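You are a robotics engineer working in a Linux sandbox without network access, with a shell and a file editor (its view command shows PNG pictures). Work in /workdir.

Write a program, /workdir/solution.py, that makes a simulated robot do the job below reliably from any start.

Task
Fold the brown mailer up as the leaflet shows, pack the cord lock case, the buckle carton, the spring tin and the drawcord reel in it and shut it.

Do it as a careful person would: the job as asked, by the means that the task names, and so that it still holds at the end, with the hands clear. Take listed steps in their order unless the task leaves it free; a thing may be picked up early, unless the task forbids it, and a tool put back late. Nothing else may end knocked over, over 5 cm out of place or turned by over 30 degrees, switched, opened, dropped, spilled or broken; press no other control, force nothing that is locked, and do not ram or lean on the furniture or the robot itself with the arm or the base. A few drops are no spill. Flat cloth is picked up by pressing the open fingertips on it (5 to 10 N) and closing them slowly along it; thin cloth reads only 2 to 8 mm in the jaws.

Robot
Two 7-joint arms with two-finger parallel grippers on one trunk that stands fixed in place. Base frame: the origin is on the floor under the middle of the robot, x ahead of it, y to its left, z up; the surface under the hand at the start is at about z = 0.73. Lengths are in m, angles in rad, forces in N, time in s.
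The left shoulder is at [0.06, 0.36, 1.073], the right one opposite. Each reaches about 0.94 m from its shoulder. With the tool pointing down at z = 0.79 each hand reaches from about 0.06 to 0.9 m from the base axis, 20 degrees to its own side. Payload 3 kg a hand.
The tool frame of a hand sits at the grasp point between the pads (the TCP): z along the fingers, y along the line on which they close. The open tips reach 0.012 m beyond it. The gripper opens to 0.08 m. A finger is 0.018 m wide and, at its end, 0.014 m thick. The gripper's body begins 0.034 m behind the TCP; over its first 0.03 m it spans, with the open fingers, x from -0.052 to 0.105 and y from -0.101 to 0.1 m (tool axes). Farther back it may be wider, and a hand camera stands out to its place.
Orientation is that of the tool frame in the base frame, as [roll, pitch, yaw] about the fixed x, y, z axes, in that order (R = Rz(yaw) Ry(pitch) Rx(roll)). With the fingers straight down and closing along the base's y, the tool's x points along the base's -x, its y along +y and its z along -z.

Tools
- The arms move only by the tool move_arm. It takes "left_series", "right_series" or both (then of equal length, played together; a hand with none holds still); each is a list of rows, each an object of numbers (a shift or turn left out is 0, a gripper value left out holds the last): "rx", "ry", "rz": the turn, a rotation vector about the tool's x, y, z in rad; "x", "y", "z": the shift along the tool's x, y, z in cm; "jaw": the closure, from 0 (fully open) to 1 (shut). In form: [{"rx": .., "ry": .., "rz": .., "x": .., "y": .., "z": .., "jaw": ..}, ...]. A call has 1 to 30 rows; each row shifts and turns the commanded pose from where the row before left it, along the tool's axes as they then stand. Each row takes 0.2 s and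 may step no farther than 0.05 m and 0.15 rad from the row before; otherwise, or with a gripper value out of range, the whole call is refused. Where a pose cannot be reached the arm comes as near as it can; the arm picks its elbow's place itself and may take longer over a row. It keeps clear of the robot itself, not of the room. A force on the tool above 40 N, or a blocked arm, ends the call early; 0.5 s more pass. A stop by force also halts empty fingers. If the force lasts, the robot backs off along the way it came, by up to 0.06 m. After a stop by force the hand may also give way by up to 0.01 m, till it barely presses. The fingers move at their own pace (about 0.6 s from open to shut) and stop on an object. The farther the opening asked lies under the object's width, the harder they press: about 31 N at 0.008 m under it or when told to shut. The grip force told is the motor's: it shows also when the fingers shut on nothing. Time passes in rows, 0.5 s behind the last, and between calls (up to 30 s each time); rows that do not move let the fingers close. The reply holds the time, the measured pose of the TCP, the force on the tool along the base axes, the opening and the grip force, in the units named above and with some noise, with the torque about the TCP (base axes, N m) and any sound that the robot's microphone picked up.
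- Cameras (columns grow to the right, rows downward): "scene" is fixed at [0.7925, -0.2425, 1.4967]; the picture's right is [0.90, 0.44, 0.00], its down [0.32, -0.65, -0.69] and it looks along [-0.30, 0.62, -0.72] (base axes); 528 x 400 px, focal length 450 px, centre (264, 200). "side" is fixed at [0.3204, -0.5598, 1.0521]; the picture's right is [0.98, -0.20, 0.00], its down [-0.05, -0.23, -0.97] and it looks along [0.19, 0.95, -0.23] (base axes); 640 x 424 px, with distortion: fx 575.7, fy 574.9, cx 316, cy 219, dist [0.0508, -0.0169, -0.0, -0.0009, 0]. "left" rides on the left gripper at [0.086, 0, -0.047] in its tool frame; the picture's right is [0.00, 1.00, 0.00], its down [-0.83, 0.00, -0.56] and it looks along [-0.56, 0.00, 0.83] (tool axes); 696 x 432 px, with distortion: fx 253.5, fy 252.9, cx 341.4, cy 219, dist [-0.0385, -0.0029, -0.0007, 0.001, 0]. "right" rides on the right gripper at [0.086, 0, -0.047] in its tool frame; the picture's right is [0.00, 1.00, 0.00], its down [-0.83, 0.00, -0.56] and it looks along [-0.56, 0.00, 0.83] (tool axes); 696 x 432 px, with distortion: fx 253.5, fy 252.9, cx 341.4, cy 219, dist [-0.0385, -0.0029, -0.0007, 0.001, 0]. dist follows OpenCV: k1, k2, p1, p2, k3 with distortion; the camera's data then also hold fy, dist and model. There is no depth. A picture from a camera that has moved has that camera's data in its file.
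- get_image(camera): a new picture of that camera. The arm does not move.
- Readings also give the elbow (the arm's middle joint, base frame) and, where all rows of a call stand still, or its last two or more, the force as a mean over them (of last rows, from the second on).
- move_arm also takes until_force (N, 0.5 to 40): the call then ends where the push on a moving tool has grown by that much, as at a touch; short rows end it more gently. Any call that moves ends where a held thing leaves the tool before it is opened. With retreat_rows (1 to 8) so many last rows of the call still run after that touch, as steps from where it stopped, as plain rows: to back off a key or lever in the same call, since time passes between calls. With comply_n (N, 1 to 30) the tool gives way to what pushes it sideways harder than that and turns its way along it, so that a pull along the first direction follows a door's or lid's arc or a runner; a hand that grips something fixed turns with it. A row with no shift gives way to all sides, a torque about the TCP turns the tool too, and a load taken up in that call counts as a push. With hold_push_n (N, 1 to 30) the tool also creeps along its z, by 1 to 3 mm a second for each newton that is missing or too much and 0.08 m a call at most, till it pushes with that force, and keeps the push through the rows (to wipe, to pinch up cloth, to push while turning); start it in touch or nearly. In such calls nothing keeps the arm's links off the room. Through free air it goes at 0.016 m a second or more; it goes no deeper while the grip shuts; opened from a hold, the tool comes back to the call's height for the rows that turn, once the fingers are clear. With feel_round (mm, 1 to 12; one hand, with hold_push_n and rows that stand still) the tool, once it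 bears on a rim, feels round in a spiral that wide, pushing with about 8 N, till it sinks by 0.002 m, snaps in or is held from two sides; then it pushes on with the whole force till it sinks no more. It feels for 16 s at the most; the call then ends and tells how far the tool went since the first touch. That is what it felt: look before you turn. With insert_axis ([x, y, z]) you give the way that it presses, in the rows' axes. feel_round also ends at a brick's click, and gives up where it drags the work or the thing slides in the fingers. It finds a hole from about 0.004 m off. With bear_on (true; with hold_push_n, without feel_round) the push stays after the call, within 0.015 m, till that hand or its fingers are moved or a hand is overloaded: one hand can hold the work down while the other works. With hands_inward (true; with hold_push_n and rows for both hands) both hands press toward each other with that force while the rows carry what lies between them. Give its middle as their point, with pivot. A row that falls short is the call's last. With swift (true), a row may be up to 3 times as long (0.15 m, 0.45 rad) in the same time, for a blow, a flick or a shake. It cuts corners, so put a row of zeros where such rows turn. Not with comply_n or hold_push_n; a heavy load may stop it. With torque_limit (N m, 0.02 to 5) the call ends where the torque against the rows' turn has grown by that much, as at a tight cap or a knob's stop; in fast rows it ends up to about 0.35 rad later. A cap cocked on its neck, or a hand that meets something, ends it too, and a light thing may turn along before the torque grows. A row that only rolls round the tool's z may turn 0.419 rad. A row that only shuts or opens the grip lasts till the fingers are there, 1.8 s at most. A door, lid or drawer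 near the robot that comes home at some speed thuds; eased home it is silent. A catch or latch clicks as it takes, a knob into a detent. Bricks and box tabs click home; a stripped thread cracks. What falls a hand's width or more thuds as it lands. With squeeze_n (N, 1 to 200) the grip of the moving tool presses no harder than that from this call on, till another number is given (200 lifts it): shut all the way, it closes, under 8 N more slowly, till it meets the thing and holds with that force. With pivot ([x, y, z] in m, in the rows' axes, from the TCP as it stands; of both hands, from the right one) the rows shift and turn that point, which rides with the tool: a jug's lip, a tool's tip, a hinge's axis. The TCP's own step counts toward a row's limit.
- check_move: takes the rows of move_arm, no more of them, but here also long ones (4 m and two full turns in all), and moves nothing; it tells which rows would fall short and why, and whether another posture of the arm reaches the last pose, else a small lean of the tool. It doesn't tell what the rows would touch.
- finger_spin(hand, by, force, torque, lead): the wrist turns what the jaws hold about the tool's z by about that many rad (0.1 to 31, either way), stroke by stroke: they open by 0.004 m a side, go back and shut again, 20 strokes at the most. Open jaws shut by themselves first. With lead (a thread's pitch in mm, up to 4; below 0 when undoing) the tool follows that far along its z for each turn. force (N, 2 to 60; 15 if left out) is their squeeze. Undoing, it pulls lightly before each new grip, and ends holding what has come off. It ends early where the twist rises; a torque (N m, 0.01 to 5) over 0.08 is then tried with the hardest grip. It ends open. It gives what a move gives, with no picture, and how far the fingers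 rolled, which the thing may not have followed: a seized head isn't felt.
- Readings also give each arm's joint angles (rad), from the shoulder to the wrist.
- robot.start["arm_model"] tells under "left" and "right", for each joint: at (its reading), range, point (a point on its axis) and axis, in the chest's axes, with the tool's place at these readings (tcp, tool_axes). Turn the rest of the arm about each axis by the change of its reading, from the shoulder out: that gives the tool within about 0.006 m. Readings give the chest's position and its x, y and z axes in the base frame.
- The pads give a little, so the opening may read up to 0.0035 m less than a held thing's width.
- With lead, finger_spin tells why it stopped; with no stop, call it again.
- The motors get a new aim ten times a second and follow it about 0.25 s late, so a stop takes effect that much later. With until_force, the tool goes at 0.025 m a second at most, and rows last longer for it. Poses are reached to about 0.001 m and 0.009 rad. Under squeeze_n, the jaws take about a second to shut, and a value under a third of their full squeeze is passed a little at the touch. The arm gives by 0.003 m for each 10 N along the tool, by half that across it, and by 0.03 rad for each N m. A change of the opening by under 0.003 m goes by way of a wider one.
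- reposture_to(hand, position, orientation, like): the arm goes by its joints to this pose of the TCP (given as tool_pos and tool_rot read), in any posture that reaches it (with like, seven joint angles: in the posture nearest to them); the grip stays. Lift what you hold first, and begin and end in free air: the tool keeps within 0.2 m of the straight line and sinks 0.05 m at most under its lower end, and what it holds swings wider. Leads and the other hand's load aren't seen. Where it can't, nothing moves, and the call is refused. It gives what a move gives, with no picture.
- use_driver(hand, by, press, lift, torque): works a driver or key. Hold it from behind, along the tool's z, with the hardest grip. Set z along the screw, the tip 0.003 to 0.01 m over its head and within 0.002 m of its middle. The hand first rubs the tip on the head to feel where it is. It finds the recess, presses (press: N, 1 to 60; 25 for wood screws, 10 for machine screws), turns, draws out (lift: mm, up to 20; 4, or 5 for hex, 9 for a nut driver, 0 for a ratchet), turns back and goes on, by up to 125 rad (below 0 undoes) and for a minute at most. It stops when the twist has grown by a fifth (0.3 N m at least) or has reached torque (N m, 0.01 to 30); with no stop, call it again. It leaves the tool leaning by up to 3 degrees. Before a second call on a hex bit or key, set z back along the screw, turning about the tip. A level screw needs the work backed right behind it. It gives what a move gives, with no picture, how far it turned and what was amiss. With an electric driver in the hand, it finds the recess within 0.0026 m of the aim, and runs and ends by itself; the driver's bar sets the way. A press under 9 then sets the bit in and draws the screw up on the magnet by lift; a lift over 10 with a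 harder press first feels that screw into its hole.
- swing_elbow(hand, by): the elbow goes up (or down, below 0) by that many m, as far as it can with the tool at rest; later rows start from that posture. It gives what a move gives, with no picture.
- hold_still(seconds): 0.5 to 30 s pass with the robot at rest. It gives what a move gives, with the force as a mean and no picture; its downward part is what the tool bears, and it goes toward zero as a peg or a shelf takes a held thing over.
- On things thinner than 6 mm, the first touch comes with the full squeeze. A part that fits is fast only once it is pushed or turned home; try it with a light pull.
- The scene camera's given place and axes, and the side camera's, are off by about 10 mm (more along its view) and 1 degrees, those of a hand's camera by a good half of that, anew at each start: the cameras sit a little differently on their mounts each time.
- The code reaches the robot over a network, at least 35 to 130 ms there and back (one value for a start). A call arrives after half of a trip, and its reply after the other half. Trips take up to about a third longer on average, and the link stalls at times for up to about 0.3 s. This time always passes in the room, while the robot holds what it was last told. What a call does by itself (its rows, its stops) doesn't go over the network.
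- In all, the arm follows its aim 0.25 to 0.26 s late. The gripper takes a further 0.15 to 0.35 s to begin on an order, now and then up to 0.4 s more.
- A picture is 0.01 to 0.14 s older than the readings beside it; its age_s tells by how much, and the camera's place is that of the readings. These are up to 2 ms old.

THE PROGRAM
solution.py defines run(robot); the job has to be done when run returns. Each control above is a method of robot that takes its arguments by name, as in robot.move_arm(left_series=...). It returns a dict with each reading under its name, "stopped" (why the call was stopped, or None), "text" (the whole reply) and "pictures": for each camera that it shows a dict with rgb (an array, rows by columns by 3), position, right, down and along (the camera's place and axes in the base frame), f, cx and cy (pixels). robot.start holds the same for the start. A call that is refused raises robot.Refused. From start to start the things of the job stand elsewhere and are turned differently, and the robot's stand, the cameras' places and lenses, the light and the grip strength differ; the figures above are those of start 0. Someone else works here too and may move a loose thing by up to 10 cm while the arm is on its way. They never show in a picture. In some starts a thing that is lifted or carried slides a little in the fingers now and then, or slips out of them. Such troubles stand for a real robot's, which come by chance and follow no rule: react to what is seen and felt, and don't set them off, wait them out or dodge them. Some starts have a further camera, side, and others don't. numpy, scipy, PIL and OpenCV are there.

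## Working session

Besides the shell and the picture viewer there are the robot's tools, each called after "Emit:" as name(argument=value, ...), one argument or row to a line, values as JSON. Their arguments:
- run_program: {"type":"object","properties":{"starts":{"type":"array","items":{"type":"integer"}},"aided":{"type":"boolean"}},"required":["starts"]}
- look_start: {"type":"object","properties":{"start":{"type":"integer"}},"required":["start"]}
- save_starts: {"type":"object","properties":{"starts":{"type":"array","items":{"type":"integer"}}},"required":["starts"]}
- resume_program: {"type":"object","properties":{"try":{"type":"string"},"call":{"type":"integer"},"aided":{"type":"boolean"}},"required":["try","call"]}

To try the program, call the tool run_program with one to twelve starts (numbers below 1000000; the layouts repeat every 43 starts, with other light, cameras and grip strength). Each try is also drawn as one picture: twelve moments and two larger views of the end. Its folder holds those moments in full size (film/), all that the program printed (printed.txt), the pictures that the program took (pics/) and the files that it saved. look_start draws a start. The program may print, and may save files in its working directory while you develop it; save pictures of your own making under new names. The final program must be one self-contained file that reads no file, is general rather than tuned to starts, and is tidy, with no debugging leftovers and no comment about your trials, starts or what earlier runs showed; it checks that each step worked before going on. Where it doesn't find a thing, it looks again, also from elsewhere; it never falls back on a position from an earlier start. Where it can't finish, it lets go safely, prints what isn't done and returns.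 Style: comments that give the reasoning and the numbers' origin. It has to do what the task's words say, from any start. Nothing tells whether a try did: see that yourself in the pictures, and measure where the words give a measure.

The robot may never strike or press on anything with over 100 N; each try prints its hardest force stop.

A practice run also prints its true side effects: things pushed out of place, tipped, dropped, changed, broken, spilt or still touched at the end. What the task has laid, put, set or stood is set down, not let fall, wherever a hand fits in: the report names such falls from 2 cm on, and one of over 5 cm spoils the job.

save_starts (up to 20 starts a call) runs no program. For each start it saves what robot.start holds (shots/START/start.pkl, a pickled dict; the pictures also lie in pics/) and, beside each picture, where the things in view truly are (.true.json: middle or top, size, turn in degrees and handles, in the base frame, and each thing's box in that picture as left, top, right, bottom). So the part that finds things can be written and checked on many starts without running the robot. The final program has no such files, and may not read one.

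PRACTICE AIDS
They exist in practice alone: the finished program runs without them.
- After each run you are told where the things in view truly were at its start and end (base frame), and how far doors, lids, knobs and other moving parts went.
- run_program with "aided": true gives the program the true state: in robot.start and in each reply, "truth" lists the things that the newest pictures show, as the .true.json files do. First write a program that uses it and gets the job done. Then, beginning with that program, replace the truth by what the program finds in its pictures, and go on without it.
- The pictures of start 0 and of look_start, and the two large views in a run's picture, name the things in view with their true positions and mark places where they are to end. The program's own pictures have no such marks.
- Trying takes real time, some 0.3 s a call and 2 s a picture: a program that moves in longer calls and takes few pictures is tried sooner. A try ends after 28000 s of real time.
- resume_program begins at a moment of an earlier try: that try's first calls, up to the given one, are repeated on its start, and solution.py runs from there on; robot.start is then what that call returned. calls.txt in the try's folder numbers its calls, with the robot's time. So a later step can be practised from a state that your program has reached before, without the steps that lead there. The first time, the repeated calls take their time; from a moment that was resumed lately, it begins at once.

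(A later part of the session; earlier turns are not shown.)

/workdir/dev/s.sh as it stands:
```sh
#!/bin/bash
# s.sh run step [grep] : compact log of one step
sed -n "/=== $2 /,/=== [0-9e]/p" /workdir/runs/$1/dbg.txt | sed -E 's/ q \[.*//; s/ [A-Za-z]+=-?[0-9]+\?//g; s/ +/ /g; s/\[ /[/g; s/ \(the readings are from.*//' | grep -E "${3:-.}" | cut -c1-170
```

```bash
cd /workdir; cat src/d_arm.py src/e_bot.py
```

```text
# ---------------------------------------------------------------- the arms

OTHER = {'left': 'right', 'right': 'left'}
SIDE = {'left': -1, 'right': 1}  # the side of the mailer that each hand works on
TIP = 12.2  # the fingertips reach this far beyond the TCP; they are 18 wide and 13.5 thick

# The hand as balls in the tool frame (x, y, z, radius): body, camera, wrist and, last, three for the fingers.
HAND = np.array([(0, y, z, r) for y in (-78, -40, 0, 40, 78) for z, r in ((-54, 26), (-78, 31))]
                + [(94, 0, -59, 22), (60, 0, -78, 12), (-40, 0, -60, 22), (0, -68, -122, 30), (0, 90, -100, 20)]
                + [(0, 0, -125, 48), (0, 0, -170, 50), (0, 0, -215, 55), (0, 0, -250, 50)]
                + [(0, 0, -8, 22), (0, -45, -12, 22), (0, 45, -12, 22)], float)
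# The balls on the arm: three on its column, two on its shoulder, then upper arm, elbow, forearm and wrist.
LINK_RADII = vec(85, 72, 72, 72, 72, 70, 70, 85, 80, 65, 60, 55, 55, 45, 45, 60)
UPPER_ARM, WRIST, FLANGE, FINGERS = 5, 11, 16, -3  # where these parts begin among an arm's balls


def hand_balls(p, R):
    return p[:, None] + HAND[:, :3] @ R.transpose(0, 2, 1), HAND[:, 3]


def some(balls, first, end):
    return balls[0][:, first:end], balls[1][first:end]


def damped_step(Jt, error):
    return (Jt @ np.linalg.solve(Jt.transpose(0, 2, 1) @ Jt + 4e-4 * np.eye(6), error[:, :, None]))[:, :, 0]


class Arm:
    """One arm's kinematics in the base frame, for many postures (rows of joint angles) at once."""

    def __init__(self, model, chest, chest_axes):
        C = np.array(chest_axes).T
        self.zero = np.array(model['at'])
        self.low, self.high = np.array(model['range']).T
        self.points, self.tcp = ((np.array(model[key]) @ C.T + chest) * 1000 for key in ('point', 'tcp'))
        self.axes = np.array([unit(C @ axis) for axis in model['axis']])
        self.tool = Rotation.from_matrix(C @ np.array(model['tool_axes']).T).as_matrix()
        self.skew = np.array([np.cross(np.eye(3), axis) for axis in self.axes])

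    def forward(self, q):
        """The tool's position and axes, and each joint's point and axis."""
        angles = (q - self.zero)[:, :, None, None]
        turns = np.eye(3) + np.sin(angles) * self.skew + (1 - np.cos(angles)) * (self.skew @ self.skew)
        R, t, points, directions = np.broadcast_to(np.eye(3), (len(q), 3, 3)), np.zeros((len(q), 3)), [], []
        for i in range(7):
            points.append(R @ self.points[i] + t)
            directions.append(R @ self.axes[i])
            R = R @ turns[:, i]
            t = points[-1] - R @ self.points[i]
        return R @ self.tcp + t, R @ self.tool, np.stack(points, 1), np.stack(directions, 1)

    def solve(self, q, p, R, rounds=4):
        """Damped least squares toward the pose; returns the postures and how far each stays off (mm)."""
        for k in range(rounds + 1):
            at, turned, points, directions = self.forward(q)
            error = np.hstack([(p - at) / 1000, Rotation.from_matrix(R @ turned.transpose(0, 2, 1)).as_rotvec()])
            if k == rounds or np.abs(error).max() < 2e-4:
                break
            Jt = np.concatenate([np.cross(directions, (at[:, None] - points) / 1000), directions], 2)
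            change = damped_step(Jt, error)
            # A joint at the end of its range is left out, so that the others make up for it.
            stuck = np.where(change > 0, q >= self.high, q <= self.low)
            if stuck.any():
                change = damped_step(Jt * ~stuck[:, :, None], error)
            q = np.clip(q + change / np.maximum(1, 2 * np.abs(change).max(1, keepdims=True)), self.low, self.high)
        return q, 1000 * np.linalg.norm(error[:, :3], axis=1) + 100 * np.linalg.norm(error[:, 3:], axis=1)

    def postures(self, p, R):
        """Different postures that reach the pose, from seeds with the elbow swung round and the wrist turned."""
        x, y, _ = p - self.points[0]
        bearing = np.arctan2(y, x) * self.axes[0][2]
        seeds = [[bearing + swing, 0.3, -0.8 * swing, 2.0, 0, 0.8, wrist]
                 for swing in np.arange(-1.6, 1.7, 0.4) for wrist in (-2.9, -0.8, 1.3)]
        q, error = self.solve(np.clip(seeds, self.low, self.high), p, R, 25)
        kept = []
        for posture in q[error < 0.5]:
            if all(np.abs(posture - other).max() > 0.15 for other in kept):
                kept.append(posture)
        return np.array(kept).reshape(-1, 7)

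    def balls(self, q):
        """The arm's links, from the shoulder on, and the hand."""
        p, R, points, directions = self.forward(q.reshape(-1, 7))
        shoulder, elbow, wrist = points[:, 1], points[:, 3], points[:, 5]
        forearm = directions[:, 4] * np.sign(np.sum(directions[:, 4] * (wrist - elbow), 1))[:, None]
        links = [shoulder - below * Z for below in (290, 200, 110)] + [shoulder + s * directions[:, 1] for s in (-65, 65)]
        links += [(shoulder + points[:, 2]) / 2, points[:, 2], elbow + 45 * directions[:, 3], elbow - 45 * directions[:, 3],
                  wrist - 280 * forearm, wrist - 200 * forearm]
        links += [wrist - back * forearm + aside * directions[:, 5] for back in (0, 100) for aside in (-55, 55)] + [wrist]
        centres, radii = hand_balls(p, R)
        return np.concatenate([np.stack(links, 1), centres], 1), np.r_[LINK_RADII, radii]

    def own_clearance(self, balls):
        """The least distance from the trunk, of the links from the table and of the hand from the shoulder."""
        centres, radii = balls
        trunk = np.hypot(centres[:, :, 0] + 30, centres[:, :, 1]) - 40 - radii
        table = centres[:, :, 2] - TABLE - 20 - radii
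        shoulder = np.linalg.norm(centres - vec(*self.points[0, :2], 1000), axis=2) - 90 - radii
        return np.hstack([trunk[:, UPPER_ARM:], table[:, UPPER_ARM:FLANGE], shoulder[:, WRIST:]]).min(1)


UNREACHABLE = 150  # the cost of a way that no posture can follow


def passed(start, goal):
    """The postures that a swing passes, for each row of starts and goals."""
    return start[:, None] + (goal - start)[:, None] * np.linspace(0.08, 0.92, 11)[:, None]


class Hands:
    """Moves the hands along waypoints, which are given in each hand's own frame of work."""

    def __init__(self, robot):
        self.robot, self.reply = robot, robot.start
        start = robot.start
        self.arm = {hand: Arm(start['arm_model'][hand], start['chest position'], start['chest axes']) for hand in OTHER}
        # Rows are steps from the commanded pose, so that pose is kept track of.
        self.aim = {hand: self.measured(hand) for hand in OTHER}
        self.came_from = dict(self.aim)  # where the last swing ended: a way out if the hand is held up
        self.frame = {hand: (np.eye(3), TABLE * Z) for hand in OTHER}
        self.room = None
        self.high = 200  # the height at which the hands travel
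        self.clicks = 0
        self.shunned = {hand: [] for hand in OTHER}  # postures in which the arm was held up

    # ---- readings

    def measured(self, hand):
        return (np.array(self.reply[hand + '_tool_pos']) * 1000,
                Rotation.from_euler('xyz', self.reply[hand + '_tool_rot']).as_matrix())

    def joints(self, hand):
        return np.array([self.reply[hand + '_joint angles']])

    def balls(self, hand):
        return self.arm[hand].balls(self.joints(hand))

    def width(self, hand):
        return self.reply[hand + '_width'] * 1000

    def force(self, hand):
        return self.frame[hand][0].T @ self.reply[hand + '_ft_force']

    def to_base(self, hand, waypoint):
        R, t = self.frame[hand]
        return t + R @ waypoint[0], R @ waypoint[1]

    def to_frame(self, hand, pose):
        R, t = self.frame[hand]
        return R.T @ (pose[0] - t), R.T @ pose[1]

    def pose(self, hand):
        return self.to_frame(hand, self.aim[hand])

    def short(self, hand):
        """How far the hand is held back from its commanded place."""
        return self.to_frame(hand, self.measured(hand))[0] - self.pose(hand)[0]

    def set_frame(self, hand, place):
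        self.frame[hand] = rot(Z, place['yaw']), vec(place['x'], place['y'], TABLE)

    # ---- straight moves

    def rows(self, ways, step, turn):
        """For each row: the number of the waypoint it leads to, each hand's row, and where the hands then are."""
        rows, at = [], {hand: self.aim[hand] for hand in ways}
        for number, waypoints in enumerate(zip(*ways.values())):
            goals = [self.to_base(hand, waypoint) for hand, waypoint in zip(ways, waypoints)]
            count = max(len(between(at[hand], goal, step, turn)) for hand, goal in zip(ways, goals))
            for poses in zip(*[between(at[hand], goal, step, turn, count) for hand, goal in zip(ways, goals)]):
                row = {}
                for hand, waypoint, pose in zip(ways, waypoints, poses):
                    (p, R), at[hand] = at[hand], pose
                    values = np.r_[R.T @ (pose[0] - p) / 10, Rotation.from_matrix(R.T @ pose[1]).as_rotvec()]
                    row[hand] = dict(zip(('x', 'y', 'z', 'rx', 'ry', 'rz'), values.tolist()))
                    if len(waypoint) > 2 and waypoint[2] is not None:
                        row[hand]['jaw'] = float(np.clip(1 - waypoint[2] / 80, 0, 1))
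                rows.append((number, row, dict(at)))
        return rows

    def together(self, ways, step=45, turn=0.145, again=2, **options):
        """Moves each given hand along its way, at most step mm and turn rad to a row."""
        rows = self.rows(ways, step, turn)
        for first in range(0, len(rows), 30):
            part = rows[first:first + 30]
            if 'left' in ways and self.room:
                self.keep_elbow_off_wall([at['left'] for _, _, at in part])
            self.reply = self.robot.move_arm(**{hand + '_series': [row[hand] for _, row, _ in part] for hand in ways},
                                             **options)
            self.clicks += self.reply['text'].count('click')
            self.aim.update(part[-1][2])
            if self.reply['stopped']:
                return self.after_stop(ways, part, step, turn, again, options)
        for hand in ways:
            if np.linalg.norm(self.short(hand)) > 14:
                self.take_aim(ways)
                self.shun([hand])
                raise Trouble(f'the {hand} hand fell short')

    def keep_elbow_off_wall(self, poses):
        """The elbow drifts as the hand moves. Where it would meet the wall, it is first swung up and away."""
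        for _ in range(6):
            series = [self.joints('left')]
            for pose in poses:
                series.append(self.arm['left'].solve(series[-1], *pose)[0])
            clearance = self.room.clearance(some(self.arm['left'].balls(np.vstack(series)), UPPER_ARM, WRIST))
            if clearance.min() > min(3, clearance[0] - 1):
                return
            self.reply = self.robot.swing_elbow(hand='left', by=0.012)
        self.shun(['left'])
        raise Trouble('the left elbow would meet the wall')

    def shun(self, hands):
        for hand in hands:
            self.shunned[hand].append(self.joints(hand))

    def take_aim(self, hands):
        self.aim.update({hand: self.measured(hand) for hand in hands})

    def after_stop(self, ways, part, step, turn, again, options):
        """A stop sets the commanded poses to where the hands are. A jolt passes, so the move is taken up again."""
        why, meant = self.reply['stopped'], dict(self.aim)
        self.take_aim(OTHER)
        if 'blocked' in why:
            self.shun(ways)
        # Card that gives way in the jaws is reported as having left them.
        passing = 'force' in why or ('left the tool' in why and all(self.width(hand) > 1.5 for hand in ways))
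        if not (again and passing):
            raise Trouble(why)
        row = re.search(r'row (\d+)', why)
        number = min(part[:int(row[1])] if row else part,
                     key=lambda row: sum(np.linalg.norm(row[2][hand][0] - self.aim[hand][0]) for hand in ways))[0]
        for hand in set(OTHER) - set(ways):
            if np.linalg.norm(meant[hand][0] - self.aim[hand][0]) > 3:
                self.go(hand, [self.to_frame(hand, meant[hand])], step=4, again=0)
        self.together({hand: way[number:] for hand, way in ways.items()}, step, turn, again - 1, **options)

    def go(self, hand, way, **options):
        self.together({hand: way}, **options)

    def grip(self, hand, opening, squeeze=200):
        self.go(hand, [(*self.pose(hand), opening)], squeeze_n=squeeze)

    def shift(self, hand, *shifts, **options):
        p, R = self.pose(hand)
        self.go(hand, [(p + shift, R) for shift in np.cumsum(shifts, axis=0)], **options)

    def press(self, hand, newtons):
        """Sinks till the hand bears on the work with about this force; the arm gives by 1 mm for each 3 N or so."""
        for _ in range(4):
            missing = newtons - self.force(hand)[2]
            depth = min(5, missing / 3.3, 12 - self.short(hand)[2])
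            if depth < 1:
                return
            self.shift(hand, -depth * Z, 0 * Z, step=2)

    def rise(self, hand):
        """Straight up, and upright once it is clear: leaning, the wrist might come too near the shoulder."""
        p, R = self.pose(hand)
        if p[2] < self.high - 1:
            way = [(vec(p[0], p[1], min(p[2] + 45, self.high)), R), self.over((p, R))]
            try:
                self.go(hand, way)
            except Trouble:
                self.go(hand, way[1:] if self.give_way(OTHER[hand]) else [self.to_frame(hand, self.came_from[hand])])

    def give_way(self, hand):
        """If the hand is aloft and near the other arm, it moves off by 100 mm; tells whether it did."""
        (ours, radii), (theirs, sizes) = self.balls(hand), self.balls(OTHER[hand])
        apart = ours[0, WRIST:, None] - theirs[0]
        gaps = np.linalg.norm(apart, axis=2) - radii[WRIST:, None] - sizes
        if gaps.min() > 60 or self.pose(hand)[0][2] < self.high - 20:
            return False
        away = unit(apart.reshape(-1, 3)[gaps.argmin()] * vec(1, 1, 0))
        self.shift(hand, self.frame[hand][0].T @ (100 * away))
        return True

    def wait(self, seconds):
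        self.reply = self.robot.hold_still(seconds=seconds)

    # ---- choosing postures
    # Straight moves keep the posture that they begin in, so each way begins with a swing to the
    # posture that follows it best: clear of the joints' limits, the room and the other arm.

    def over(self, waypoint):
        return vec(*waypoint[0][:2], max(self.high, waypoint[0][2])), upright(waypoint[1])

    def crowding(self, hand, q, others):
        """The cost of coming near anything, for each series of postures."""
        balls = self.arm[hand].balls(q)
        cost = np.maximum(0, 20 - self.arm[hand].own_clearance(balls)) ** 2 / 60
        if self.room:
            # The robot keeps clear of itself, but not of the room.
            clearance = self.room.clearance(some(balls, UPPER_ARM, FINGERS))
            cost += np.maximum(0, 25 - clearance) ** 2 / 60 + UNREACHABLE * (clearance < -5)
        if others:
            # It stops at a gap of 5 mm or less between these balls.
            apart = gap(balls, others)
            cost += np.maximum(0, 40 - apart) ** 2 / 200 + 1.5 * np.maximum(0, 14 - apart)
        return cost.reshape(len(q), -1).max(1)

    def plan(self, hand, way, others=None, leave_room=None):
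        """The best series of postures for the way, beginning and ending above it, and its cost.

        others: balls to keep clear of all the way; leave_room: balls that the other arm sweeps afterward.
        """
        arm, at = self.arm[hand], self.to_base(hand, self.over(way[0]))
        series = [arm.postures(*at)]
        if not len(series[0]):
            return None, np.inf
        cost = np.zeros(len(series[0]))
        ends = []
        for waypoint in [*way, backed_off(way[-1]), self.over(backed_off(way[-1]))]:
            for at in between(at, self.to_base(hand, waypoint), 60, 0.25):
                q, error = arm.solve(series[-1], *at)
                cost = np.maximum(cost, np.where(error > 1, UNREACHABLE + error, 0))
                series.append(q)
            ends.append(len(series) - 1)
        q, now = np.stack(series, 1), self.joints(hand)
        slack = np.minimum(q - arm.low, arm.high - q).min(1)
        cost += 200 * (np.maximum(0, 0.25 - slack) ** 2).sum(1)
        # A joint that jumps tells of a singular pose; the arm itself tends to keep its third joint near 0.
        cost += 20 * np.maximum(0, np.abs(np.diff(q, axis=1)).max((1, 2)) - 0.45) + 2 * np.abs(q[:, :, 2]).mean(1)
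        # With the wrist straight, the elbow has to swing to turn the hand, and it is hard to tell how far.
        cost += 20 * np.maximum(0, 0.3 - np.abs(q[:, :, 5]).min(1))
        cost += 10 * sum(np.abs(q - bad).max(2).min(1) < 0.3 for bad in self.shunned[hand])
        # A crowded swing to the start counts for little, since a detour can be taken.
        cost += 0.2 * np.abs(q[:, 0] - now).max(1) + np.minimum(4, self.crowding(hand, passed(now, q[:, 0]), others))
        cost += self.crowding(hand, q, others)
        if leave_room:
            cost += self.crowding(hand, q[:, ends[-3], None], leave_room)
        return q[np.argmin(cost)], cost.min()

    def detour(self, hand, goal, others):
        """The postures to swing through: the goal, and before it one raised or turned aside if that gives more room."""
        arm, now, goal = self.arm[hand], self.joints(hand), goal[None]
        direct = self.crowding(hand, passed(now, goal), others)[0]
        if direct < 1.5:
            return goal
        vias = [now[0] + share * (goal - now)[0] + vec(turn, -lift, 0, bend, 0, 0, 0) for share in (0, 0.5, 1)
                for turn in (-0.7, 0, 0.7) for lift in (0, 0.4, 0.8) for bend in (-0.5, 0, 0.4)]
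        vias = np.clip(vias, arm.low + 0.1, arm.high - 0.1)
        q = np.hstack([passed(now, vias), vias[:, None], passed(vias, goal)])
        lowest = arm.forward(q.reshape(-1, 7))[0][:, 2].reshape(len(q), -1).min(1) - TABLE
        cost = 1 + self.crowding(hand, q, others) + np.maximum(0, self.high - 30 - lowest)
        if min(direct, cost.min()) > UNREACHABLE:
            raise Trouble(f'the {hand} arm has no room to swing')
        return goal if direct < cost.min() else np.vstack([vias[np.argmin(cost)], goal])

    def swing(self, hand, way, leave_room=None):
        """Brings the hand above the way's start."""
        self.rise(hand)
        others = self.balls(OTHER[hand])
        series, cost = self.plan(hand, way, others, leave_room)
        if cost > UNREACHABLE:
            raise Trouble(f'the {hand} arm cannot reach')
        postures = self.detour(hand, series[0], others)
        for q, p, R in zip(postures, *self.arm[hand].forward(postures)[:2]):
            self.reply = self.robot.reposture_to(hand=hand, position=(p / 1000).tolist(), like=q.tolist(),
                                                 orientation=Rotation.from_matrix(R).as_euler('xyz').tolist())
            self.aim[hand] = self.came_from[hand] = p, R
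            if self.reply['stopped']:
                self.take_aim(OTHER)
                raise Trouble(self.reply['stopped'])

    def sweep(self, hand, way):
        """The balls that the arm would sweep along the way."""
        q, _ = self.plan(hand, way)
        return None if q is None else self.arm[hand].balls(q)


# ---------------------------------------------------------------- hands and eyes together

ROOM = {'x': 0, 'y': 0, 'yaw': 0}  # the base frame, as a frame of work
FITS = 0.6  # a right fit has at least this share of the mailer's outline on an edge in the picture


def distance(a, b):
    return np.hypot(a['x'] - b['x'], a['y'] - b['y'])


def near(a, b, reach, turn):
    return distance(a, b) < reach and abs(wrap(a['yaw'] - b['yaw'])) < turn


def fit_mailer(shots, state, loose, doubt):
    """The state that fits the shots, and how well. The loose creases may be 5 degrees off, those in doubt more."""
    spread = {**dict.fromkeys(loose, 5), 'x': 12, 'y': 12, 'yaw': 4, **doubt}
    fit = fine_fit(shots, state, spread)
    if doubt or fit[1] < 0.8:
        # A wall that leans toward the camera looks much like one that leans away, so the state that is
        # expected stands unless another fits clearly better.
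        other = fine_fit(shots, rough_fit(shots, state, {k: v / 2 for k, v in spread.items()}, 3)[0], spread)
        if other[1] > fit[1] + 0.03 or overlap(shots, other[0]) > overlap(shots, fit[0]) + 60:
            fit = other
    if fit[1] < FITS:
        # Someone may have moved it by 100 mm.
        shifts = range(-120, 121, 30)
        starts = [{**state, 'x': state['x'] + x, 'y': state['y'] + y, 'yaw': state['yaw'] + yaw}
                  for x in shifts for y in shifts for yaw in range(-45, 46, 15)]
        for start in sorted(starts, key=lambda start: -overlap(shots, start))[:3]:
            start = rough_fit(shots, start, {'x': 16, 'y': 16, 'yaw': 8}, 3)[0]
            fit = max(fit, fine_fit(shots, rough_fit(shots, start, spread, 3)[0], spread), key=lambda fit: fit[1])
    return fit


class Bot(Hands):
    """Keeps track of the mailer, the items and what each hand holds."""

    def __init__(self, robot):
        super().__init__(robot)
        self.mount = {hand: np.zeros(6) for hand in OTHER}
        self.state, self.items, self.holding, self.packed = None, {}, {}, []
        self.settled = set()  # creases that are held in place or hidden, and so no longer looked for
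        self.first_place = self.place = None

    def shot(self, hand, picture=None):
        picture = picture or self.robot.get_image(camera=hand)['pictures'][hand]
        (p, R), half = self.measured(hand), self.width(hand) / 2
        fingers = [(p + R @ vec(0, side * (half + y), z), radius)
                   for side in (-1, 1) for y, z, radius in ((7, 3, 19), (10, -14, 21), (14, -30, 24))]
        centres, radii = self.balls(OTHER[hand])
        return Shot(picture, self.mount[hand], fingers + list(zip(centres[0], radii)))

    def expect(self, values):
        self.state = {**self.state, **values}
        # A swing may sink by 50 mm, and the fingertips are to pass 20 mm above the card.
        self.high = max(200, in_room(CORNERS, self.state)[:, 2].max() - TABLE + TIP + 70)

    def settle(self, angles):
        self.expect(angles)
        self.settled.update(angles)

    def loose(self):
        return [name for name in self.state if name in PANELS and name not in self.settled]

    def look(self, hands, doubt=None):
        """Finds the mailer anew with these hands' cameras; their frames of work follow it."""
        state, share = fit_mailer([self.shot(hand) for hand in hands], self.state, self.loose(), doubt or {})
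        if share < FITS:
            raise Trouble('the mailer does not look as it should')
        self.expect(state)
        for hand in hands:
            self.set_frame(hand, state)

    def check(self, hand, creases):
        """Looks whether the creases rest as they should; each comes with its usual, least and greatest angle."""
        self.expect({name: angles[0] for name, angles in creases.items()})
        self.look([hand], {name: 30 for name in creases})
        for name, (_, least, greatest) in creases.items():
            if not least < self.state[name] < greatest:
                raise Trouble(f'the {name} stands at {self.state[name]:.0f} degrees')

    def clear_for(self, hand, way):
        """Parks the other hand if it is idle and in the way."""
        other = OTHER[hand]
        if other not in self.holding and self.plan(hand, way, self.balls(other))[1] > self.plan(hand, way)[1] + 1:
            self.park(other, self.sweep(hand, way))

    def approach(self, hand, way, leave_room=None):
        """Takes the hand to the way's start, with a last look from above it."""
        self.release(hand)
        self.set_frame(hand, self.state)
        self.clear_for(hand, way)
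        self.swing(hand, way, leave_room)
        before = self.state
        self.look([hand])
        if not near(before, self.state, 20, 6):
            raise Trouble('the mailer has moved')
        self.go(hand, way[:1])

    def park(self, hand, leave_room=None):
        """Draws the hand back to its own side."""
        self.release(hand)
        self.set_frame(hand, ROOM)
        y = min(480, self.room.wall - 150) if hand == 'left' else -380
        ways = [[(vec(x, y, z), down(camera))] for x, z, camera in ((320, 380, -X), (330, 560, -X), (640, 420, -X))]
        others = self.balls(OTHER[hand])
        self.swing(hand, min(ways, key=lambda way: self.plan(hand, way, others, leave_room)[1]), leave_room)

    def release(self, hand):
        """Takes the push off a held wall, opens and backs off along the fingers."""
        if self.holding.pop(hand, None):
            p, R = self.pose(hand)
            p, opening = p + 5 * Z, min(80, max(50, self.width(hand) + 14))
            self.go(hand, [(p, R, opening)] * 4 + [backed_off((p, R))], step=25)

    def let_go(self):
        """Frees both hands, whatever they were at."""
        for hand in OTHER:
            try:
                if self.pose(hand)[0][2] < self.high - 1:
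                    self.holding[hand] = 'something'
                self.release(hand)
                self.rise(hand)
            except (Trouble, self.robot.Refused):
                self.take_aim(OTHER)

    def look_from_both_sides(self):
        for hand in OTHER:
            self.set_frame(hand, self.place)
            way = on_side(SIDE[hand], [(vec(200, -10, 310), down(X))])
            self.clear_for(hand, way)
            self.swing(hand, way)
        self.look(OTHER, dict.fromkeys(self.loose(), 30))

    # ---- the items

    def table_area(self):
        return self.room.edge, 950, self.place['y'] - 150, self.room.wall

    def spot(self, name, shots, area):
        """Notes the item's place, if any of the shots shows it."""
        found = [find_item(name, shot, self.room, self.state, area) for shot in shots]
        found = [item for item in found if item]
        if found:
            self.items[name] = max(found, key=lambda item: item['score'])
        return bool(found)

    def search(self, name):
        """Looks for the item from one place after another."""
        self.release('left')
        self.set_frame('left', ROOM)
        x, y = self.room.edge, self.room.wall
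        for place, camera in (((x + 130, y - 200), -X), ((x + 300, y - 130), Y), ((x + 300, y - 300), -Y),
                              ((x + 130, y - 450), -X)):
            way = [(vec(*place, 310), down(camera))]
            self.clear_for('left', way)
            self.swing('left', way)
            if self.spot(name, [self.shot('left')], self.table_area()):
                return
        raise Trouble(f'the {name} is nowhere to be seen')


def survey(bot):
    """Finds the blank, the room and the items, and sets the hand cameras right.

    A camera's offset on its mount turns with the hand, so views from opposite sides tell it.
    """
    shots = [bot.shot(hand) for hand in OTHER]
    blank = find_blank(shots)
    if blank is None:
        raise Trouble('no blank in sight')
    bot.room = Room(shots, blank)
    middle = vec(blank['x'] - 54 * sin(blank['yaw']), blank['y'] + 54 * cos(blank['yaw']), 0)
    middle = np.minimum(middle, vec(min(510, bot.room.foot(middle[1]) - 200), 130, 0))  # within both arms' reach
    for hand, offset, camera in (('right', vec(0, 60, 310), Y), ('right', vec(0, -90, 220), -Y),
                                 ('right', vec(-30, -300, 310), -Y), ('left', vec(0, 90, 220), Y),
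                                 ('left', vec(0, -10, 310), -Y)):
        bot.set_frame(hand, ROOM)
        bot.swing(hand, [(middle + offset, down(camera))])
        shots.append(bot.shot(hand))
    bot.swing('left', [(vec(bot.room.edge + 150, bot.room.wall - 210, 310), down(-X))])
    shots.append(bot.shot('left'))
    blank, share = find_blank(shots[2:]) or blank, 0
    for _ in range(2):
        blank, share = fine_fit(shots, blank, {'x': 50, 'y': 50, 'yaw': 20}, list(bot.mount.values()))
    if share < 0.75:
        for mount in bot.mount.values():
            mount[:] = 0
        raise Trouble('the views of the blank do not agree')
    bot.state, bot.room = blank, Room(shots, blank)
    # The mailer is worked on with its lid away from the robot, 520 mm from the wall: that leaves the left arm
    # and the items their room. The arms have most play 490 mm ahead. Lying flat it needs 335 mm to the leaflet.
    y = bot.room.wall - 520
    foot = bot.room.foot(y + vec(-130, -60, 0, 60, 130)).min()
    x = min(max(490, bot.room.edge + 135), foot - 200)
    bot.place = {'x': x, 'y': y, 'yaw': -90}
    bot.first_place = {**bot.place, 'x': min(max(420, bot.room.edge + 35), foot - 335)}
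    for name in ITEMS:
        if not bot.spot(name, [shots[0], shots[-1]], bot.table_area()):
            bot.search(name)
```

```bash
cd /workdir; dev/s.sh 063_start16 8 | cut -c1-200 | head -90
```

```text
[207] === 8 rolling in the left wall t=463 real 930
[208] swing r cost 0.9 [0.8 -0.1 -0.1 2.3 -0. 0.9 -0.9] 
[209] LOOK r 0.98 err(0.9,-0.3) -0.3 rP88(+5) rI92(-4)
[210] approach:971 r [68 -55 101] e [1. 0.5 -0.3] F [0. 0.1 0.3] w 49.7 | B=83 rfe=90 F=89 L=4 rI=96 rP=83 rO=90 rbe=89 M(-1,0,1) y0 t0
[211] pinch:1402 r [68 -55 51] e [0.3 -0.3 -0.3] F [0.3 -0.6 1. ] w 49.7 | B=83 rfe=90 F=89 lfe=71 L=4 rI=96 rP=83 rO=90 rbe=89 M(-1,0,1) y0 t0
[212] pinch:1403 r [68 -55 51] e [0.3 -0.1 0. ] F [-0.2 0.1 0.3] w 2.8 | B=83 rfe=90 F=89 lfe=71 L=4 rI=96 rP=83 rO=90 rbe=89 M(-1,0,2) y0 t0
[213] set_front:1734 r [68 -62 48] e [0.2 0.1 3. ] F [1. -0.5 8.4] w 2.8 | B=83 rfe=90 F=89 lfe=71 L=4 rI=96 rP=83 rO=90 rbe=89 M(-1,-1,8) y0 t7
[214] swing l cost 12.9 [-0.1 -0.4 0.3 2.6 0.2 1. -1.4] 
[215] LOOK l 0.99 err(10.7,2.1) -0.0 R-5(-11) B86(+3) L0(-3) rP88(+5) rI92(-4)
[216] approach:971 l [-241 -28 57] e [0.8 -0.6 -1.1] F [-0.7 0.5 0.2] w 0.0 | lO=15 rfe=90 F=88 lfe=71 rI=96 rP=83 rO=90 rbe=89 M(-11,-2,7) y0 t6
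[218] fold_left_flap:1826 l [-112 -12 103] e [0.2 -0.6 -0.9] F [-1.6 -0.4 -0.4] w 0.0 | lO=90 rfe=89 lP=8 F=83 lfe=90 lI=6 rI=96 rP=83 rO=90 M(-9,-1,3) y-1 t2
[219] set_front:1734 r [68 -55 48] e [1.3 0. 3.2] F [3.9 -2.7 7.9] w 2.8 | lO=90 rfe=90 lP=8 F=89 lfe=90 lI=6 rI=96 rP=83 rO=90 M(0,0,1) y-1 t0
[220] fold_left_flap:1829 l [-78 -12 75] e [0.7 0.2 -0.1] F [-0.2 -0.1 0.6] w 54.9 | lO=90 lbe=90 rfe=90 lP=79 F=90 lfe=90 lI=10 rI=96 rP=83 rO=90 M(-10,-0,1) y-1 t0
[221] STOP stopped in row 7 (left hand): the force on the tool passed its limit at 49 N
[222] NOTE ['right hand out of reach, approached as far as the arm can: row 1 (row 1: the arm would meet the other arm; short by 0.004 m and 0.0 rad)']
[222] after_stop:736 r [68 -55 48] e [1.7 1.1 3.1] F [0.1 1.8 2.7] w 2.8 | lO=90 lbe=90 rfe=90 lP=83 F=90 lfe=90 lI=11 rI=96 rP=83 rO=90 M(1,2,1) y-1 t0
[223] STOP stopped in row 5 (left hand): the force on the tool passed its limit at 51 N
[224] after_stop:736 r [68 -55 48] e [1.5 1.4 3. ] F [6.8 -0.8 9.1] w 2.8 | lO=90 lbe=91 rfe=90 lP=85 F=90 lfe=90 lI=9 rI=96 rP=83 rO=90 M(1,2,1) y-1 t0
[225] STOP stopped in row 6 (left hand): the force on the tool passed its limit at 42 N
[225] after_stop:737 l [-75 -9 69] e [0. 0. 0.] F [-0.5 0.3 0.8] w 65.4 | lO=90 lbe=90 rfe=90 lP=87 F=90 lfe=90 lI=9 rI=96 rP=83 rO=90 M(-10,2,2) y-1 t0
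[225] after_stop:737 l [-75 -9 69] e [0. 0. 0.] F [-0.5 0.3 0.8] w 65.4 | lO=90 lbe=90 rfe=90 lP=87 F=90 lfe=90 lI=9 rI=96 rP=83 rO=90 M(-10,2,2) y-1 t0
[225] fold_left_flap:1830 l [-75 -9 69] e [0. 0. 0.] F [-0.5 0.3 0.8] w 65.4 | lO=90 lbe=90 rfe=90 lP=87 F=90 lfe=90 lI=9 rI=96 rP=83 rO=90 M(-10,2,2) y-1 t0
rolling in the left wall: stopped in row 6 (left hand): the force on the tool passed its limit at 42 N
[226] release:987 l [-73 -10 144] e [-0.1 0.5 0.4] F [-0.4 0.2 -0.2] w 79.2 | rfe=90 F=90 L=4 rI=96 rP=83 rO=90 rbe=89 M(-9,1,2) y-1 t0
[227] NOTE ['left hand out of reach, approached as far as the arm can: row 1 (row 1: the arm would meet the other arm; short by 0.026 m and 0.0 rad)']
[227] let_go:996 l [-73 -10 164] e [0. 0. 0.] F [-0.1 -0.9 -0.3] w 79.2 | rfe=90 F=90 L=4 rI=96 rP=83 rO=90 rbe=89 M(-9,1,2) y-1 t0
[233] let_go:996 l [-73 -10 164] e [0.1 0.1 0. ] F [-0.6 0.7 -0.4] w 79.2 | rfe=90 F=90 L=4 rI=96 rP=83 rO=90 rbe=89 M(-9,1,2) y-1 t0
[234] release:987 r [95 -54 121] e [0.7 -0.2 -1.4] F [-0.3 -0.1 0.3] w 49.6 | rfe=90 L=4 rI=96 rP=83 rO=90 rbe=89 M(1,2,1) y-1 t0
[235] let_go:996 r [95 -54 301] e [1. 0.1 0.1] F [1. 0.2 0.6] w 49.6 | B=84 lO=50 lbe=81 lP=48 F=90 lfe=86 L=4 M(1,2,1) y-1 t0
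[236] swing:853 l [-60 -19 301] e [0.5 -0.4 0.8] F [-0.4 1. -0.7] w 79.2 | rfe=90 lP=48 lfe=86 L=4 rI=96 rP=83 M(4,-7,1) y1 t0
[238] swing l cost 3.8 [0.4 -0.3 -0.1 2.5 -0. 1. -1.3] 
[239] swing r cost 0.3 [0.5 -0.2 -0.1 2.4 -0. 1. -1.1] 
[241] LOOK lr 0.92 err(-0.2,0.4) 0.5 F90(+0) R-0(-0) B82(-1) L6(+2) lbe73(-8) lfe73(-13) lO51(+1) rP88(+5) rI92(-4) lP4(-45) lI49(+48)
[242] swing r cost 0.7 [0.8 -0.1 -0.1 2.3 -0. 0.9 -0.9] 
[243] LOOK r 0.98 err(0.8,-0.2) 0.4 lbe73(-8) lfe73(-13) lO53(+3) rP88(+5) rI92(-4) lP2(-46) lI47(+46)
[244] approach:971 r [68 -55 101] e [-0.2 0.4 0. ] F [0.2 -0.2 0.3] w 49.6 | B=84 rfe=90 F=90 L=4 rI=96 rP=83 rO=90 rbe=89 M(-1,0,1) y-0 t0
[245] pinch:1402 r [68 -55 51] e [-0.3 0.1 0.4] F [0.6 -0.6 0.5] w 49.6 | B=84 rfe=90 F=90 lfe=86 L=4 rI=96 rP=83 rO=90 rbe=89 M(-1,0,1) y-0 t0
[246] pinch:1403 r [68 -55 51] e [-0.1 0.1 0.6] F [1.1 -0.1 0.9] w 2.8 | B=84 rfe=90 F=90 lfe=86 L=4 rI=96 rP=83 rO=90 rbe=89 M(-1,0,2) y-0 t0
[247] set_front:1734 r [68 -62 48] e [-0.1 -0. 4. ] F [2.7 -1.1 10.6] w 2.8 | B=84 rfe=90 F=90 lfe=86 L=4 rI=96 rP=83 rO=90 rbe=89 M(-1,0,9) y-0 t8
[248] swing l cost 33.4 [-0. -0.4 0.3 2.6 0.1 0.9 -1.4] 
[249] LOOK l 0.81 err(14.0,1.5) 0.9 R-7(-15) B81(-3) L8(+4) lbe73(-8) lfe73(-13) rP88(+5) rI92(-4) lP-1(-50) lI43(+42)
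[250] approach:971 l [-216 -28 105] e [1.4 -0.4 -0.3] F [-0. -0.6 1. ] w 0.2 | lO=50 rfe=90 lP=48 F=90 rI=96 rP=83 rO=90 rbe=89 M(-14,-1,9) y-1 t8
[251] fold_left_flap:1826 l [-112 -12 103] e [-0.1 -0.8 0.2] F [-0.3 0.1 1.1] w 0.2 | lO=73 rfe=89 lP=56 F=86 lfe=87 rI=96 rP=83 rO=90 M(-14,-1,5) y-1 t4
[252] set_front:1734 r [68 -55 48] e [0. 0. 4.1] F [0. -3. 11.2] w 2.8 | lO=71 rfe=90 lP=57 F=90 lfe=88 rI=96 rP=84 rO=90 M(-1,0,1) y-0 t0
[253] fold_left_flap:1829 l [-78 -12 75] e [0.2 -0.1 0.3] F [-0.7 0.2 0.7] w 55.3 | lO=90 lbe=90 rfe=90 lP=82 F=90 lfe=90 lI=6 rI=96 rP=84 rO=90 M(-14,-1,1) y-1 t0
[254] STOP stopped in row 6 (left hand): the force on the tool passed its limit at 42 N
[255] after_stop:736 r [68 -55 48] e [1.5 1.2 4. ] F [3. -0.3 10.1] w 2.8 | lO=90 lbe=90 rfe=90 lP=86 F=90 lfe=90 lI=6 rI=96 rP=84 rO=90 M(1,2,1) y-0 t0
[256] STOP stopped in row 6 (left hand): the force on the tool passed its limit at 45 N
[257] after_stop:736 r [68 -55 48] e [3.1 1.9 4.1] F [3.8 0.2 7.2] w 2.8 | lO=90 lbe=90 rfe=90 lP=86 F=90 lfe=90 lI=7 rI=96 rP=84 rO=90 M(3,3,1) y-0 t0
[258] STOP stopped in row 7 (left hand): the force on the tool passed its limit at 49 N
[258] after_stop:737 l [-76 -8 72] e [0. 0. 0.] F [0.1 1.4 5. ] w 56.2 | lO=88 lbe=89 rfe=90 lP=87 F=89 lfe=89 lI=7 rI=96 rP=84 rO=90 M(-10,3,2) y-1 t0
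[258] after_stop:737 l [-76 -8 72] e [0. 0. 0.] F [0.1 1.4 5. ] w 56.2 | lO=88 lbe=89 rfe=90 lP=87 F=89 lfe=89 lI=7 rI=96 rP=84 rO=90 M(-10,3,2) y-1 t0
[258] fold_left_flap:1830 l [-76 -8 72] e [0. 0. 0.] F [0.1 1.4 5. ] w 56.2 | lO=88 lbe=89 rfe=90 lP=87 F=89 lfe=89 lI=7 rI=96 rP=84 rO=90 M(-10,3,2) y-1 t0
rolling in the left wall: stopped in row 7 (left hand): the force on the tool passed its limit at 49 N
[259] release:987 l [-75 -8 147] e [-1.7 -1.4 -2.3] F [0.4 -0.3 -0.5] w 70.0 | rfe=90 F=90 L=3 rI=96 rP=84 rO=90 rbe=89 M(-10,3,1) y-1 t0
[260] NOTE ['left hand out of reach, approached as far as the arm can: row 1 (row 1: the arm would meet the other arm; short by 0.022 m and 0.0 rad)']
[260] let_go:996 l [-77 -10 167] e [0. 0. 0.] F [-0.7 -0.5 1. ] w 70.0 | rfe=90 F=90 L=3 rI=96 rP=84 rO=90 rbe=89 M(-10,2,1) y-1 t0
[261] NOTE ['left hand out of reach, approached as far as the arm can: row 1 (row 1: the arm would meet the other arm; short by 0.018 m and 0.14 rad)']
[261] let_go:996 l [-77 -10 167] e [0. 0. 0.] F [0.4 -0.2 -1.1] w 70.0 | rfe=90 F=90 L=3 rI=96 rP=84 rO=90 rbe=89 M(-10,2,2) y-1 t0
[262] release:987 r [97 -54 121] e [-0.1 0.3 -0.2] F [-0.4 0.6 -0.6] w 50.3 | rfe=90 L=3 rI=96 rP=84 rO=90 rbe=89 M(3,3,1) y-0 t0
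[263] let_go:996 r [97 -54 300] e [-0.3 1.6 -0. ] F [-0. -0.2 -0.7] w 50.3 | B=84 lO=50 lbe=81 lP=50 F=90 lfe=86 L=3 M(3,3,1) y-0 t0
[264] swing:853 l [-58 -17 300] e [0.1 -0.2 -0.1] F [-0.2 0.4 0. ] w 70.0 | rfe=90 lP=50 lfe=86 L=3 rI=96 rP=84 M(8,-4,1) y1 t0
[266] swing l cost 3.5 [0.4 -0.3 -0.1 2.5 -0. 1. -1.3] 
[267] swing r cost 0.3 [0.5 -0.2 -0.1 2.4 -0. 1. -1.1] 
[269] LOOK lr 0.94 err(-0.7,-0.3) 0.2 F90(+1) R0(+0) B83(-1) L6(+2) lbe73(-8) lfe73(-13) lO50(+0) rP88(+4) rI92(-4) lP18(-32) lI37(+35)
[270] swing r cost 0.7 [0.8 -0.1 -0.1 2.3 -0. 0.9 -0.9] 
[271] LOOK r 0.98 err(0.6,-0.2) 0.0 lbe73(-8) lfe73(-13) rP88(+4) rI92(-4) lP16(-33) lI35(+34)
[272] approach:971 r [68 -55 101] e [-1.1 0. 1.2] F [-0.5 -0.4 -0.1] w 50.3 | B=84 rfe=90 F=90 L=3 rI=96 rP=84 rO=90 rbe=89 M(-1,0,1) y-0 t0
[273] pinch:1402 r [68 -55 51] e [0.5 -0.4 -0.4] F [-0.3 -0.1 0.3] w 50.3 | B=84 rfe=90 F=90 lfe=86 L=3 rI=96 rP=84 rO=90 rbe=89 M(-1,0,1) y-0 t0
[274] pinch:1403 r [68 -55 51] e [0.4 -0.3 -0.1] F [0.1 0.8 0.4] w 2.9 | B=84 rfe=90 F=90 lfe=86 L=3 rI=96 rP=84 rO=90 rbe=89 M(-1,0,2) y-0 t0
[275] set_front:1734 r [68 -62 48] e [0.7 0.4 2.8] F [-0.8 -1.5 7.5] w 2.9 | B=84 rfe=90 F=90 lfe=86 L=3 rI=96 rP=84 rO=90 rbe=89 M(-1,-1,8) y-0 t7
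[276] swing l cost 33.1 [2.6 0.5 -2.3 2.5 0.5 1. -1.6] 
[277] LOOK l 0.77 err(13.5,1.7) 0.9 R-6(-13) B81(-3) L7(+4) lbe73(-8) lfe73(-13) rP88(+4) rI92(-4) lP14(-36) lI31(+30)
[278] approach:971 l [-217 -28 103] e [-0.1 -0.3 -0.2] F [-1.1 -0.2 0. ] w 0.0 | lO=50 rfe=90 lP=50 F=90 rI=96 rP=84 rO=90 rbe=89 M(-14,-1,9) y-1 t7
[284] fold_left_flap:1826 l [-217 -28 103] e [0.1 -0.5 -0.3] F [-0.4 0. -0.8] w 0.0 | lO=50 rfe=90 lP=50 F=89 rI=96 rP=84 rO=90 rbe=89 M(-14,-1,9) y-1 t7
rolling in the left wall: the left elbow would meet the wall
[285] release:987 l [-249 -28 169] e [-0.5 0.4 -0.7] F [-0.2 0.3 -0.8] w 49.7 | B=84 rfe=90 F=89 L=3 rI=96 rP=84 rO=90 rbe=89 M(-14,-1,9) y-1 t7
[286] let_go:996 l [-249 -28 300] e [0.3 -0.7 -0.8] F [-0.2 -0.1 -0.3] w 49.7 | B=84 rfe=90 F=89 lfe=86 L=3 rI=96 rP=84 rO=90 rbe=89 M(-14,-1,9) y-1 t7
[287] release:987 r [93 -70 116] e [0.5 -0.5 -0.3] F [0.3 0.6 -0.5] w 50.0 | B=84 rfe=90 F=89 L=3 rI=96 rP=84 rO=90 rbe=89 M(-1,-6,1) y-0 t0
[288] let_go:996 r [93 -70 300] e [-0.1 -0.8 -0. ] F [0.9 -0.7 0.3] w 50.0 | rfe=90 lP=50 L=3 rI=96 rP=84 rO=90 M(-1,-6,1) y-0 t0
Not done: rolling in the left wall
[288] === end t=610 real 1300 rfe=90 lP=50 L=3 rI=96 rP=84 rO=90 M(-14,-7,1) y-1 t0
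```

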